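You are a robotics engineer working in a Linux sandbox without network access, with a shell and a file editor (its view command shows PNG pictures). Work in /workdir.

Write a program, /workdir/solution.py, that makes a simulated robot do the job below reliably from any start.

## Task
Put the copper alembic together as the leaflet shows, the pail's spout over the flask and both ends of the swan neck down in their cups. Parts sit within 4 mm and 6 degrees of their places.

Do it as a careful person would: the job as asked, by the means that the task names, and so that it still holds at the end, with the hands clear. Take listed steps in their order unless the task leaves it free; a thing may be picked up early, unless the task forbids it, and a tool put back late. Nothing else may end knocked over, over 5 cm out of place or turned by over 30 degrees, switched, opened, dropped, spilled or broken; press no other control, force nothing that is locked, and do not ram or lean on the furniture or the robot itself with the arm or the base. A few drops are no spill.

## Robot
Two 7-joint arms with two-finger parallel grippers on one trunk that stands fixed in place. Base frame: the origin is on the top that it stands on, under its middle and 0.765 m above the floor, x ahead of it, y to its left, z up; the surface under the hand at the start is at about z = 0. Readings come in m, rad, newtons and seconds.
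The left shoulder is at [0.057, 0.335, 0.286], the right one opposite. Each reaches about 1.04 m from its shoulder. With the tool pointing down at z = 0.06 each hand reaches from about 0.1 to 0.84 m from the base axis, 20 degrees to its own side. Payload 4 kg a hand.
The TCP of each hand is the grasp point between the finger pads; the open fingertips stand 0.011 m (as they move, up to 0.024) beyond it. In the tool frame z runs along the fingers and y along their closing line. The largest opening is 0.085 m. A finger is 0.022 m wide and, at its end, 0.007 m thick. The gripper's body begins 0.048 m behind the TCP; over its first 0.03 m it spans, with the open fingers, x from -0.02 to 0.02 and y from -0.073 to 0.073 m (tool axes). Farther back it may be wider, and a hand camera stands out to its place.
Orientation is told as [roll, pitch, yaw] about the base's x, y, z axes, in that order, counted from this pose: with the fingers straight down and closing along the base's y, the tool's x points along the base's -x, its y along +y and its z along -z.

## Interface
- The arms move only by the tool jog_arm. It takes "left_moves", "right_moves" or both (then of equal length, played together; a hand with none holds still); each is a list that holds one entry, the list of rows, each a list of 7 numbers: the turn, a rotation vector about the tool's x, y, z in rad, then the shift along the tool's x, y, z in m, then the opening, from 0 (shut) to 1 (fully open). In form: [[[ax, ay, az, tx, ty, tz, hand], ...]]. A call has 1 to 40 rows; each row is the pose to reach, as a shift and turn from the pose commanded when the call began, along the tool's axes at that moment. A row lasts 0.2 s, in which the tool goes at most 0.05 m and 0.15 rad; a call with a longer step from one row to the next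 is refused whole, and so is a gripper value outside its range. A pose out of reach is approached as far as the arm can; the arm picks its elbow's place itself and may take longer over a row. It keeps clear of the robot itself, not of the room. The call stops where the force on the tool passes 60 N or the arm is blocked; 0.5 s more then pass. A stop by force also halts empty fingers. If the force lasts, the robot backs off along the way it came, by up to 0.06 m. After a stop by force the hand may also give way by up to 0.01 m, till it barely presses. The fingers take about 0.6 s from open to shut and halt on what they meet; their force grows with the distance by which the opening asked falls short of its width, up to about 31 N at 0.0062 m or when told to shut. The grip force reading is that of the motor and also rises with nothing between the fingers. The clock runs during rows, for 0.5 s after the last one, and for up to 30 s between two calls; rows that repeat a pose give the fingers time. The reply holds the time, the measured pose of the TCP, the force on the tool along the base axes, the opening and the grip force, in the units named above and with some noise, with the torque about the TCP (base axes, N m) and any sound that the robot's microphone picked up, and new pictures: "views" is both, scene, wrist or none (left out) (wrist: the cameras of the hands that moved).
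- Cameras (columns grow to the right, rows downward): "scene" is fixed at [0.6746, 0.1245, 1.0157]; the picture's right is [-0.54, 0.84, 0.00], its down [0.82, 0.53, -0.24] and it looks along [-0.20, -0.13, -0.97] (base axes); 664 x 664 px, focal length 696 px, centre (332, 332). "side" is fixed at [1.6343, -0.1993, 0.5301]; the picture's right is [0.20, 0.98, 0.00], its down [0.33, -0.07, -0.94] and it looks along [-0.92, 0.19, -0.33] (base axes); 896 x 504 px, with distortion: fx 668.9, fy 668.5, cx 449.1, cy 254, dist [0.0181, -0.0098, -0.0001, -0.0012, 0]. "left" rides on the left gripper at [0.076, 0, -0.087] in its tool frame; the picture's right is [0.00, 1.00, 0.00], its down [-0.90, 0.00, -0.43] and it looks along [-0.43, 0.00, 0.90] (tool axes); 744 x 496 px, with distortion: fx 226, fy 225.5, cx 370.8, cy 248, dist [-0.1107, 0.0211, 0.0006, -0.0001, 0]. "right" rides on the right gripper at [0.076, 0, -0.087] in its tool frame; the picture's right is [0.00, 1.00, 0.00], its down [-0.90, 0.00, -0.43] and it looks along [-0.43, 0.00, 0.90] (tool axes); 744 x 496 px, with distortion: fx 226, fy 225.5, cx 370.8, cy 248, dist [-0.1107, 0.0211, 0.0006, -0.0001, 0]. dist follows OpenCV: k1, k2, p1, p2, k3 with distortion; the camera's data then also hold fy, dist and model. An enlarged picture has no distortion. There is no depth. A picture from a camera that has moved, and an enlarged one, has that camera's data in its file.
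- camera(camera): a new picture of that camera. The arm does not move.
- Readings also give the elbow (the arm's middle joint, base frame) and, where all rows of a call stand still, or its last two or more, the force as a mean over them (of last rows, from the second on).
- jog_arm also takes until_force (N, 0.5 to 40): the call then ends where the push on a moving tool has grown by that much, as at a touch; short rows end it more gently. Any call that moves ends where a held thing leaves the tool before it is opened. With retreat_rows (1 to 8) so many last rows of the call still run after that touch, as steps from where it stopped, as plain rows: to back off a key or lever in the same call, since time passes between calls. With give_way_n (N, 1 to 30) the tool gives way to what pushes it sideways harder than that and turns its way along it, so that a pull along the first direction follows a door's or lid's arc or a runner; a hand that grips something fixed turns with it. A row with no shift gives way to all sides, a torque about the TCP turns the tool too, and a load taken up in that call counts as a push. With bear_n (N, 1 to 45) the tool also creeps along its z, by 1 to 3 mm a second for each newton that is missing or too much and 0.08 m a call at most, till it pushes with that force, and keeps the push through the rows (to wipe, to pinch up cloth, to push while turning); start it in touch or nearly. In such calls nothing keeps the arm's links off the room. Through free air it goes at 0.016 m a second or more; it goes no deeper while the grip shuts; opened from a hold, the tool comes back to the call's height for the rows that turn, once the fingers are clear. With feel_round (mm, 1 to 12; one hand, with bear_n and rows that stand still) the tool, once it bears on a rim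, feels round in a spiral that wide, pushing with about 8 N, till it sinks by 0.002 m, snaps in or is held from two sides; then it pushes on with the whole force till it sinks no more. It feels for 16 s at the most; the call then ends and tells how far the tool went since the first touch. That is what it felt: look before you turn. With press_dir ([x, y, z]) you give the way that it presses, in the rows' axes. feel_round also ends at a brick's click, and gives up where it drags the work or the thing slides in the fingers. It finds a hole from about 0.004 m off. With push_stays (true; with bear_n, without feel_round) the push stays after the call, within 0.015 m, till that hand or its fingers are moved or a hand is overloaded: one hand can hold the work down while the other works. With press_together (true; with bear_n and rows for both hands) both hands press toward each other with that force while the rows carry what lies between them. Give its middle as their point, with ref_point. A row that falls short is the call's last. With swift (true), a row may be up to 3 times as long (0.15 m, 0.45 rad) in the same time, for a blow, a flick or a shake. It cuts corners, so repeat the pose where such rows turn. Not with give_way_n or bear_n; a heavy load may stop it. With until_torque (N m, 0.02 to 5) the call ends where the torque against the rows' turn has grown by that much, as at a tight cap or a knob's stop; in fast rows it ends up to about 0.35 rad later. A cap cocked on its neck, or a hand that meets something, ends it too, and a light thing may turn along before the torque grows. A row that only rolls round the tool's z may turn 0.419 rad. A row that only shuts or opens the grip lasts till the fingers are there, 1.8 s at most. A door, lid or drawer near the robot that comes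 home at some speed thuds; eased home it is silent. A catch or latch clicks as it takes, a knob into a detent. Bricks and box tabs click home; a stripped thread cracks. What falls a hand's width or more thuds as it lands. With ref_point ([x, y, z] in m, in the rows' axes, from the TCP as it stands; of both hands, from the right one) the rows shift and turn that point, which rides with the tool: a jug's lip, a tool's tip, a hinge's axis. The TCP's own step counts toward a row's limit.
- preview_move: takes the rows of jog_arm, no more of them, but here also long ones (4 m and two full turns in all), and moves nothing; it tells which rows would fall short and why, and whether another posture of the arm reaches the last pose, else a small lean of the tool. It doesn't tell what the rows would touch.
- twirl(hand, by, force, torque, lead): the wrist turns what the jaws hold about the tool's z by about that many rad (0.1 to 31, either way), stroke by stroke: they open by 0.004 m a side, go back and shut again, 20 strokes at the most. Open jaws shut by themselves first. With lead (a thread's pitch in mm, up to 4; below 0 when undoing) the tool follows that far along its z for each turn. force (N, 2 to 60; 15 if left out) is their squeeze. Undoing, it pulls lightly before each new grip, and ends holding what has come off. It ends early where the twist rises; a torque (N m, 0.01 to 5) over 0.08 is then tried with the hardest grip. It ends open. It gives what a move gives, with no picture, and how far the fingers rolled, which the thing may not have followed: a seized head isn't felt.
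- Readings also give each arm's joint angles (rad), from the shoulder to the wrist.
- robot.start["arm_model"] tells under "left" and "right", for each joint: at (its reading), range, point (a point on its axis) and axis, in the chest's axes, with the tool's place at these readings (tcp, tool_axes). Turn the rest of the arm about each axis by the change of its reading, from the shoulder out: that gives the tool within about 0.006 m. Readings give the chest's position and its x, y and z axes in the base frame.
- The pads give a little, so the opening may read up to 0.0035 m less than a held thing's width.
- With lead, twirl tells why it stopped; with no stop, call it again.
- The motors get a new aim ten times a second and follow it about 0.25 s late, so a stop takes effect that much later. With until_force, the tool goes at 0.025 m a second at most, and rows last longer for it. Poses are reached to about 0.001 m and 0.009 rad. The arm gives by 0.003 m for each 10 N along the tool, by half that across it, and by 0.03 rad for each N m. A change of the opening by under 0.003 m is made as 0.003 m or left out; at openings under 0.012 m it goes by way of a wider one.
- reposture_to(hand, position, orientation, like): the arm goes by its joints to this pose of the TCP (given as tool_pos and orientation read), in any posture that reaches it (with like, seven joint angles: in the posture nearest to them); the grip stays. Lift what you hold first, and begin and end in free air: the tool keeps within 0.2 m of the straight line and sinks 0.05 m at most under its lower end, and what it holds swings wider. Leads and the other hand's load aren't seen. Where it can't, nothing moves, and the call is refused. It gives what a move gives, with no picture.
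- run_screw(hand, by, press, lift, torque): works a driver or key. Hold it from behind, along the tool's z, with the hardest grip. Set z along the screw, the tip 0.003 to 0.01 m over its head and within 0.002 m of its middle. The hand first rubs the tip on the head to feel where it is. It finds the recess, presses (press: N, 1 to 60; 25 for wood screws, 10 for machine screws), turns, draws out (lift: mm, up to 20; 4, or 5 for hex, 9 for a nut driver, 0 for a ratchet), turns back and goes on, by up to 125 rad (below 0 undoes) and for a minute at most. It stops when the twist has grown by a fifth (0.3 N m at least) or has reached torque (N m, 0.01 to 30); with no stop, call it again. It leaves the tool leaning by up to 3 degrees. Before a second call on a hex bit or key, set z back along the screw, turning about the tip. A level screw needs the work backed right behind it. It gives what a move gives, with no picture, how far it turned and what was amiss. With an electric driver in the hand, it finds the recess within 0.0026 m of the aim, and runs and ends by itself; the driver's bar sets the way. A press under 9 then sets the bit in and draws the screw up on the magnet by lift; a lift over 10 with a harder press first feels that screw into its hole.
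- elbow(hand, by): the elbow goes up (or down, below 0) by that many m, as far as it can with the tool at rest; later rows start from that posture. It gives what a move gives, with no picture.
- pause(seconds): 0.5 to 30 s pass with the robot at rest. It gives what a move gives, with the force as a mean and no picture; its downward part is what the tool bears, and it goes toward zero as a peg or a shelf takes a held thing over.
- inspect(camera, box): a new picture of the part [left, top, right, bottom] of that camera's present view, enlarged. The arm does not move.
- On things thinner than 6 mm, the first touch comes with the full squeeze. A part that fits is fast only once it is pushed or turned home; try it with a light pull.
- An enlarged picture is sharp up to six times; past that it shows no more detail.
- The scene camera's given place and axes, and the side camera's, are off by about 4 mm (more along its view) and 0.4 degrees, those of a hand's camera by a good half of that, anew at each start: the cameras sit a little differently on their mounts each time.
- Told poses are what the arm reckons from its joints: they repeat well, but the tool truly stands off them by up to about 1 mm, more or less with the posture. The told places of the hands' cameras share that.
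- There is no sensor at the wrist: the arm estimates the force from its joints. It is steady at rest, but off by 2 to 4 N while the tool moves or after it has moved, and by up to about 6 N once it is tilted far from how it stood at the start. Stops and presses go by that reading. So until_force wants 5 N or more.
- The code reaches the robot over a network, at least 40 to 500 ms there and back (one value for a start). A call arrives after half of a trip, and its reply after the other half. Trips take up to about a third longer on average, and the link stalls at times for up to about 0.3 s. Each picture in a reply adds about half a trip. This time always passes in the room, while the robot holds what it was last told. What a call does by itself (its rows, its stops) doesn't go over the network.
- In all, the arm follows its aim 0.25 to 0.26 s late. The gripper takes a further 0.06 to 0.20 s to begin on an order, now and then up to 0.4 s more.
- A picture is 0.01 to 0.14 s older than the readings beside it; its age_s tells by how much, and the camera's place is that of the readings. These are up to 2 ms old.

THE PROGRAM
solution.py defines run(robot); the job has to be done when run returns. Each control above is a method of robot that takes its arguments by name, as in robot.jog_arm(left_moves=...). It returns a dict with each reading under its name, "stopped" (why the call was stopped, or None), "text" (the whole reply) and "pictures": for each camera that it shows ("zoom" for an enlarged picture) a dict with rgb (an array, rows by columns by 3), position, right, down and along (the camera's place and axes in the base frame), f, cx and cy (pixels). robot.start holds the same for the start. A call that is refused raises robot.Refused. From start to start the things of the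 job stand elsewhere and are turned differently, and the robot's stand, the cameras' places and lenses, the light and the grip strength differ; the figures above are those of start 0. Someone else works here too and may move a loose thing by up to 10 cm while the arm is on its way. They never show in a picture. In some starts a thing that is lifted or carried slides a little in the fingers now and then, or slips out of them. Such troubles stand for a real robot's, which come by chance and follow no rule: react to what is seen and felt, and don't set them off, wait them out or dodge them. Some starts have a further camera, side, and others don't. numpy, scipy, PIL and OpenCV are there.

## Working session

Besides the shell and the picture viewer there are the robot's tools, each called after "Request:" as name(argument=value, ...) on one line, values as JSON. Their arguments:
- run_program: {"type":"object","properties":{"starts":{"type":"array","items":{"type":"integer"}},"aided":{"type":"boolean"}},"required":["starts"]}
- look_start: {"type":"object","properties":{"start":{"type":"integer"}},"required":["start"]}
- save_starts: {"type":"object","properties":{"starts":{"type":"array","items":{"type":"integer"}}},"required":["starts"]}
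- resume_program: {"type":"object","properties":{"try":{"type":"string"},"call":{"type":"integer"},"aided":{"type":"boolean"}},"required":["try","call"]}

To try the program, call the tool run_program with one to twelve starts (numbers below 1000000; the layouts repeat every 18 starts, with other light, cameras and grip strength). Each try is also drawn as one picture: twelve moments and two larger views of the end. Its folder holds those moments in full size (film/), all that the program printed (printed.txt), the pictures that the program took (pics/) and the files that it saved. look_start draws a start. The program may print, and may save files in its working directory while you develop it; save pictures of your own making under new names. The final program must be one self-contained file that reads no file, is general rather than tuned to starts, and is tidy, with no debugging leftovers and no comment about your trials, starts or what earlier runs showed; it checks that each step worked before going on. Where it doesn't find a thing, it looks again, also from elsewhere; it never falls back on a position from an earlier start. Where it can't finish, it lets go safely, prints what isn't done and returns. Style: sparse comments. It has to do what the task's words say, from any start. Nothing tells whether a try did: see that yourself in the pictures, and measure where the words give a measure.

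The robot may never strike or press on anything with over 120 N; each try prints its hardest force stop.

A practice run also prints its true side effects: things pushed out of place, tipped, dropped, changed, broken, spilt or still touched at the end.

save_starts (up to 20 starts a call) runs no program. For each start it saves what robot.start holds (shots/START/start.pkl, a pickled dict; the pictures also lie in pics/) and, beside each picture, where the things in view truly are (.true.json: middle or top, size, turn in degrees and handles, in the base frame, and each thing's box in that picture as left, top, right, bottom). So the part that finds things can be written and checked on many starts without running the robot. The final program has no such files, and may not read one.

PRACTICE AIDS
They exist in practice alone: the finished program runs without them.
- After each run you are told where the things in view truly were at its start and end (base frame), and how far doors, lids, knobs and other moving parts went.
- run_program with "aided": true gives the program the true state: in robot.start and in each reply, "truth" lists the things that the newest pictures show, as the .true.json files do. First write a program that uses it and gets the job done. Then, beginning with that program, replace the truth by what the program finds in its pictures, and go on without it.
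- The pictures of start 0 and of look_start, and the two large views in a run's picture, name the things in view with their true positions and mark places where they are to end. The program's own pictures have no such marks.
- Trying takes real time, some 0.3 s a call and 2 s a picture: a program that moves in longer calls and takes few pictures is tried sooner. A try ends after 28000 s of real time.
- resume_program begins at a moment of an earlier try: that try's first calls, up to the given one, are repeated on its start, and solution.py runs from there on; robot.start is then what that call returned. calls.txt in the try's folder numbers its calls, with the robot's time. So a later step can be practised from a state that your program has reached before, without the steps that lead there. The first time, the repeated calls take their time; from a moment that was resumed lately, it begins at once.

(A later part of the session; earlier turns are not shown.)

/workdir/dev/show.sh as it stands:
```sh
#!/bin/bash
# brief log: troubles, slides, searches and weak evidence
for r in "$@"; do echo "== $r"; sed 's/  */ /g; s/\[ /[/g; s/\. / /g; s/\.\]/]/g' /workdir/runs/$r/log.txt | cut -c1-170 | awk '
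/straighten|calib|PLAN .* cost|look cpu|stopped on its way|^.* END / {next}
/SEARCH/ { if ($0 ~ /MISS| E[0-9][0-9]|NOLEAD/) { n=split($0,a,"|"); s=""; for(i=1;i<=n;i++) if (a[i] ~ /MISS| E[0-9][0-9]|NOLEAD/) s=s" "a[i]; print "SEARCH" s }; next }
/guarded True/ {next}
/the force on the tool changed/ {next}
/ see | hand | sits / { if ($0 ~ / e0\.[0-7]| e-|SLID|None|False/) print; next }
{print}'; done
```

Request:
run_program(starts=[55,56,57,58,59,60], aided=true)

```text
start 55: the program ran to its end; ended at 2590 s after 1114 calls; force stops 0; side effects: alembic neck was dropped, not set down; alembic column was dropped, not set down; alembic helmet was dropped, not set down; picture: runs/020_start55/film.png
truly, at the start (base frame, m): alembic stand middle [0.49, -0.068, 0.049], turned 139.0 degrees; spirit burner middle [0.867, -0.15, 0.028], turned 134.0 degrees; onion helmet middle [0.643, -0.199, 0.042], turned 134.0 degrees; iron brazier ring middle [0.787, -0.074, 0.037], turned 134.0 degrees; lavender column middle [0.72, -0.298, 0.038], turned 71.0 degrees; copper boiler middle [0.786, -0.214, 0.052], turned 134.0 degrees; swan neck middle [0.31, 0.105, 0.075], turned 134.0 degrees; brass sieve middle [0.686, -0.016, 0.015], turned 9.0 degrees; cooling coil middle [0.299, 0.223, 0.061], turned -85.0 degrees; cooling pail middle [0.449, 0.303, 0.046], turned -45.0 degrees; blue glass flask middle [0.465, 0.202, 0.036], turned -150.0 degrees; alembic leaflet middle [0.292, -0.255, 0.133], turned 117.0 degrees; alembic part tray middle [0.379, 0.213, 0.043], turned 134.0 degrees; flower bunch middle [0.606, -0.491, 0.254], turned 45.0 degrees; flower jug middle [0.633, -0.493, 0.101], turned -5.0 degrees; alembic part tray middle [0.76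, -0.183, 0.007], turned 134.0 degrees
truly, at the end (base frame, m): alembic stand middle [0.49, -0.068, 0.049], turned 139.0 degrees; spirit burner middle [0.542, -0.112, 0.038], turned 121.0 degrees; onion helmet middle [0.541, -0.114, 0.229], turned 3.0 degrees; iron brazier ring middle [0.542, -0.113, 0.047], turned 139.0 degrees; lavender column middle [0.542, -0.113, 0.175], turned 107.0 degrees; copper boiler middle [0.542, -0.112, 0.111], turned 139.0 degrees; swan neck middle [0.499, -0.077, 0.251], turned 138.0 degrees; brass sieve middle [0.541, -0.112, 0.148], turned 15.0 degrees; cooling coil middle [0.458, -0.04, 0.147], turned 142.0 degrees; cooling pail middle [0.446, -0.029, 0.13], turned 138.0 degrees; blue glass flask middle [0.443, -0.024, 0.035], turned -114.0 degrees; alembic leaflet middle [0.291, -0.253, 0.133], turned 116.0 degrees; flower bunch middle [0.606, -0.491, 0.254], turned 45.0 degrees; alembic part tray middle [0.379, 0.214, 0.043], turned 134.0 degrees
Setback: the right arm was stopped on its way.
Setback: the right arm was stopped on its way.
Setback: the right arm was stopped on its way.
Setback: the right arm was stopped on its way.
Setback: the right arm was stopped on its way.
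Setback: the right arm was stopped on its way.
Setback: the left arm was stopped on its way.
Setback: the left arm was stopped on its way.
Setback: the left arm was stopped on its way.
Setback: the left arm was stopped on its way.
The alembic is put together.

start 56: the program ran to its end; ended at 2228 s after 912 calls; force stops 0; side effects: none; picture: runs/020_start56/film.png
truly, at the start (base frame, m): alembic stand middle [0.44, -0.042, 0.049], turned 135.0 degrees; spirit burner middle [0.749, -0.055, 0.028], turned -175.0 degrees; onion helmet middle [0.623, -0.156, 0.042], turned 133.0 degrees; iron brazier ring middle [0.707, 0.053, 0.029], turned -149.0 degrees; lavender column middle [0.682, -0.244, 0.038], turned 133.0 degrees; copper boiler middle [0.765, -0.174, 0.052], turned 133.0 degrees; swan neck middle [0.276, 0.139, 0.075], turned 134.0 degrees; brass sieve middle [0.591, -0.039, 0.015], turned 126.0 degrees; cooling coil middle [0.283, 0.308, 0.061], turned -32.0 degrees; cooling pail middle [0.454, 0.257, 0.046], turned 147.0 degrees; blue glass flask middle [0.358, 0.218, 0.036], turned 154.0 degrees; alembic leaflet middle [0.271, -0.212, 0.133], turned 139.0 degrees; alembic part tray middle [0.345, 0.247, 0.043], turned 134.0 degrees; flower bunch middle [0.57, -0.456, 0.254], turned 45.0 degrees; flower jug middle [0.598, -0.458, 0.101], turned -5.0 degrees; alembic part tray middle [0.74, -0.142, 0.007], turned 133.0 degrees
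truly, at the end (base frame, m): alembic stand middle [0.441, -0.043, 0.049], turned 135.0 degrees; spirit burner middle [0.557, -0.135, 0.027], turned -102.0 degrees; onion helmet middle [0.604, -0.148, 0.042], turned 158.0 degrees; iron brazier ring middle [0.489, -0.091, 0.047], turned 15.0 degrees; lavender column middle [0.547, -0.295, 0.029], turned 147.0 degrees; copper boiler middle [0.489, -0.091, 0.111], turned 135.0 degrees; swan neck middle [0.276, 0.139, 0.075], turned 134.0 degrees; brass sieve middle [0.489, -0.09, 0.148], turned 122.0 degrees; cooling coil middle [0.283, 0.308, 0.061], turned -32.0 degrees; cooling pail middle [0.454, 0.257, 0.046], turned 147.0 degrees; blue glass flask middle [0.358, 0.218, 0.036], turned 154.0 degrees; alembic leaflet middle [0.271, -0.212, 0.133], turned 139.0 degrees; flower bunch middle [0.57, -0.456, 0.254], turned 45.0 degrees; alembic part tray middle [0.345, 0.247, 0.043], turned 134.0 degrees
truly, parts that move: giftbox right inner wall turns from 90 (shut) to 0 (open) degrees: 0 at the start, 0 to 0 on the way, 0 at the end; giftbox right back ear turns from 90 (shut) to 0 (open) degrees: 0 at the start, 0 to 0 on the way, 0 at the end
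Setback: the right arm was stopped on its way.
Setback: the burner is not in the hand.
Setback: the left arm was stopped on its way.
Setback: the right arm was stopped on its way.
Setback: the right arm was stopped on its way.
Setback: the right arm was stopped on its way.
Setback: the column is not where it was.
Setback: the column is not to be seen.
Setback: the column is not where it was.
Setback: the column is not where it was.
Not in place: column, helmet, flask, pail, coil, neck.

start 57: the program ran to its end; ended at 1097 s after 355 calls; force stops 0; side effects: none; picture: runs/020_start57/film.png
truly, at the start (base frame, m): alembic stand middle [0.44, -0.04, 0.049], turned 135.0 degrees; spirit burner middle [0.839, -0.104, 0.028], turned 135.0 degrees; onion helmet middle [0.616, -0.159, 0.042], turned 135.0 degrees; iron brazier ring middle [0.7, 0.096, 0.029], turned -83.0 degrees; lavender column middle [0.679, -0.244, 0.038], turned 135.0 degrees; copper boiler middle [0.759, -0.17, 0.052], turned 135.0 degrees; swan neck middle [0.274, 0.141, 0.075], turned 134.0 degrees; brass sieve middle [0.627, 0.0, 0.015], turned 14.0 degrees; cooling coil middle [0.346, 0.141, 0.061], turned 45.0 degrees; cooling pail middle [0.394, 0.279, 0.046], turned -45.0 degrees; blue glass flask middle [0.31, 0.329, 0.036], turned 115.0 degrees; alembic leaflet middle [0.296, -0.17, 0.133], turned 134.0 degrees; alembic part tray middle [0.344, 0.249, 0.043], turned 134.0 degrees; flower bunch middle [0.57, -0.456, 0.254], turned 45.0 degrees; flower jug middle [0.598, -0.458, 0.101], turned -5.0 degrees; alembic part tray middle [0.733, -0.14, 0.007], turned 135.0 degrees
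truly, at the end (base frame, m): 
Setback: the right arm was stopped on its way.
Setback: the left arm was stopped on its way.
Setback: the brazier is not where it was.
Setback: there is no room to handle the brazier.
Setback: there is no room to handle the brazier.
Setback: the left arm was stopped on its way.
Not in place: brazier, boiler, sieve, column, helmet, flask, pail, coil, neck.

start 58: the program ran to its end; ended at 3396 s after 1405 calls; force stops 0; side effects: none; picture: runs/020_start58/film.png
truly, at the start (base frame, m): alembic stand middle [0.526, -0.036, 0.049], turned 137.0 degrees; spirit burner middle [0.902, -0.115, 0.028], turned 134.0 degrees; onion helmet middle [0.678, -0.163, 0.042], turned 134.0 degrees; iron brazier ring middle [0.823, -0.039, 0.037], turned 134.0 degrees; lavender column middle [0.739, -0.251, 0.038], turned 134.0 degrees; copper boiler middle [0.821, -0.179, 0.052], turned 134.0 degrees; swan neck middle [0.349, 0.132, 0.075], turned 137.0 degrees; brass sieve middle [0.705, 0.037, 0.015], turned -88.0 degrees; cooling coil middle [0.378, 0.331, 0.061], turned -59.0 degrees; cooling pail middle [0.495, 0.212, 0.046], turned -141.0 degrees; blue glass flask middle [0.33, 0.246, 0.036], turned 29.0 degrees; alembic part tray middle [0.413, 0.244, 0.043], turned 137.0 degrees; alembic leaflet middle [0.337, -0.22, 0.133], turned 130.0 degrees; flower bunch middle [0.641, -0.456, 0.254], turned 45.0 degrees
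truly, at the end (base frame, m): alembic stand middle [0.526, -0.036, 0.049], turned 137.0 degrees; spirit burner middle [0.576, -0.082, 0.038], turned -164.0 degrees; onion helmet middle [0.577, -0.08, 0.229], turned 56.0 degrees; iron brazier ring middle [0.576, -0.082, 0.047], turned 137.0 degrees; lavender column middle [0.577, -0.081, 0.175], turned 159.0 degrees; copper boiler middle [0.577, -0.082, 0.111], turned 165.0 degrees; swan neck middle [0.536, -0.043, 0.251], turned 139.0 degrees; brass sieve middle [0.579, -0.082, 0.148], turned -87.0 degrees; cooling coil middle [0.494, -0.005, 0.147], turned 131.0 degrees; cooling pail middle [0.482, 0.006, 0.13], turned 137.0 degrees; blue glass flask middle [0.452, 0.034, 0.046], turned 93.0 degrees; alembic leaflet middle [0.337, -0.22, 0.133], turned 130.0 degrees; alembic part tray middle [0.413, 0.244, 0.043], turned 137.0 degrees; flower bunch middle [0.641, -0.456, 0.254], turned 45.0 degrees
Setback: the right arm was stopped on its way.
Setback: the right arm was stopped on its way.
Setback: the right arm was stopped on its way.
Setback: the right arm was stopped on its way.
Setback: the left arm was stopped on its way.
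Setback: the helmet cannot be brought to its seat.
Setback: the left arm was stopped on its way.
Setback: the left arm was stopped on its way.
Setback: the pail does not sit right.
Setback: the left arm was stopped on its way.
Setback: the left arm was stopped on its way.
Setback: the neck does not sit right.
Setback: the neck does not sit right.
The alembic is put together.

start 59: the program ran to its end; ended at 3217 s after 1268 calls; force stops 0; side effects: none; picture: runs/020_start59/film.png
truly, at the start (base frame, m): alembic stand middle [0.511, -0.04, 0.049], turned 135.0 degrees; spirit burner middle [0.711, 0.032, 0.02], turned 54.0 degrees; onion helmet middle [0.678, -0.163, 0.042], turned 134.0 degrees; iron brazier ring middle [0.823, -0.039, 0.037], turned 134.0 degrees; lavender column middle [0.759, -0.257, 0.038], turned 64.0 degrees; copper boiler middle [0.821, -0.179, 0.052], turned 134.0 degrees; swan neck middle [0.345, 0.141, 0.075], turned 134.0 degrees; brass sieve middle [0.767, 0.089, 0.015], turned 171.0 degrees; cooling coil middle [0.335, 0.228, 0.061], turned -149.0 degrees; cooling pail middle [0.459, 0.293, 0.046], turned -57.0 degrees; blue glass flask middle [0.364, 0.323, 0.036], turned -104.0 degrees; alembic leaflet middle [0.358, -0.21, 0.133], turned 127.0 degrees; alembic part tray middle [0.414, 0.249, 0.043], turned 134.0 degrees; flower bunch middle [0.641, -0.456, 0.254], turned 45.0 degrees; flower jug middle [0.668, -0.458, 0.101], turned -5.0 degrees
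truly, at the end (base frame, m): alembic stand middle [0.511, -0.04, 0.049], turned 135.0 degrees; spirit burner middle [0.559, -0.088, 0.038], turned 46.0 degrees; onion helmet middle [0.56, -0.088, 0.229], turned -57.0 degrees; iron brazier ring middle [0.56, -0.088, 0.047], turned 135.0 degrees; lavender column middle [0.56, -0.088, 0.175], turned 45.0 degrees; copper boiler middle [0.561, -0.088, 0.111], turned 134.0 degrees; swan neck middle [0.519, -0.049, 0.251], turned 136.0 degrees; brass sieve middle [0.56, -0.088, 0.148], turned -172.0 degrees; cooling coil middle [0.479, -0.01, 0.147], turned 136.0 degrees; cooling pail middle [0.468, 0.002, 0.13], turned 135.0 degrees; blue glass flask middle [0.438, 0.032, 0.046], turned 114.0 degrees; alembic leaflet middle [0.358, -0.21, 0.133], turned 127.0 degrees; alembic part tray middle [0.414, 0.249, 0.043], turned 134.0 degrees; flower bunch middle [0.641, -0.456, 0.254], turned 45.0 degrees
Setback: the left arm was stopped on its way.
Setback: the right arm was stopped on its way.
Setback: the right arm was stopped on its way.
Setback: the left arm was stopped on its way.
Setback: the right arm was stopped on its way.
Setback: the right arm was stopped on its way.
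Setback: the helmet is not where it was.
Setback: the left arm was stopped on its way.
Setback: the left arm was stopped on its way.
Setback: the left arm was stopped on its way.
Setback: the left arm was stopped on its way.
The alembic is put together.

start 60: the program ran to its end; ended at 2236 s after 899 calls; force stops 0; side effects: none; picture: runs/020_start60/film.png
truly, at the start (base frame, m): alembic stand middle [0.475, -0.075, 0.049], turned 135.0 degrees; spirit burner middle [0.699, 0.023, 0.02], turned 150.0 degrees; onion helmet middle [0.655, -0.193, 0.042], turned 136.0 degrees; iron brazier ring middle [0.795, -0.064, 0.037], turned 136.0 degrees; lavender column middle [0.644, -0.052, 0.03], turned -54.0 degrees; copper boiler middle [0.798, -0.204, 0.052], turned 136.0 degrees; swan neck middle [0.31, 0.105, 0.075], turned 134.0 degrees; brass sieve middle [0.843, -0.126, 0.023], turned -133.0 degrees; cooling coil middle [0.394, 0.107, 0.061], turned 42.0 degrees; cooling pail middle [0.425, 0.286, 0.046], turned 76.0 degrees; blue glass flask middle [0.487, 0.22, 0.036], turned -60.0 degrees; alembic leaflet middle [0.282, -0.253, 0.133], turned 146.0 degrees; alembic part tray middle [0.379, 0.213, 0.043], turned 134.0 degrees; flower bunch middle [0.606, -0.491, 0.254], turned 45.0 degrees; flower jug middle [0.633, -0.493, 0.101], turned -5.0 degrees
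truly, at the end (base frame, m): alembic stand middle [0.475, -0.075, 0.049], turned 135.0 degrees; spirit burner middle [0.524, -0.123, 0.038], turned 153.0 degrees; onion helmet middle [0.586, -0.174, 0.032], turned -5.0 degrees; iron brazier ring middle [0.522, -0.122, 0.047], turned 135.0 degrees; lavender column middle [0.521, -0.123, 0.175], turned -99.0 degrees; copper boiler middle [0.522, -0.123, 0.111], turned 138.0 degrees; swan neck middle [0.31, 0.105, 0.075], turned 134.0 degrees; brass sieve middle [0.521, -0.122, 0.148], turned -125.0 degrees; cooling coil middle [0.394, 0.107, 0.061], turned 42.0 degrees; cooling pail middle [0.425, 0.286, 0.046], turned 76.0 degrees; blue glass flask middle [0.487, 0.22, 0.036], turned -60.0 degrees; alembic leaflet middle [0.282, -0.253, 0.133], turned 146.0 degrees; flower bunch middle [0.606, -0.491, 0.254], turned 45.0 degrees; alembic part tray middle [0.379, 0.213, 0.043], turned 134.0 degrees
truly, parts that move: giftbox right inner wall turns from 90 (shut) to 0 (open) degrees: 0 at the start, 0 to 0 on the way, 0 at the end; giftbox right wall top turns from 90 (shut) to 0 (open) degrees: 0 at the start, 0 to 0 on the way, 0 at the end; giftbox right outer wall turns from 90 (shut) to 0 (open) degrees: 0 at the start, 0 to 0 on the way, 0 at the end; giftbox right back ear turns from 90 (shut) to 0 (open) degrees: 0 at the start, 0 to 0 on the way, 0 at the end
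Setback: the left arm was stopped on its way.
Setback: the right arm was stopped on its way.
Setback: the right arm was stopped on its way.
Setback: the right arm was stopped on its way.
Setback: the right arm was stopped on its way.
Setback: the right arm was stopped on its way.
Setback: the right arm was stopped on its way.
Setback: there is no room to handle the helmet.
Setback: there is no room to handle the helmet.
Setback: there is no room to handle the helmet.
Setback: there is no room to handle the helmet.
Not in place: helmet, flask, pail, coil, neck.
```

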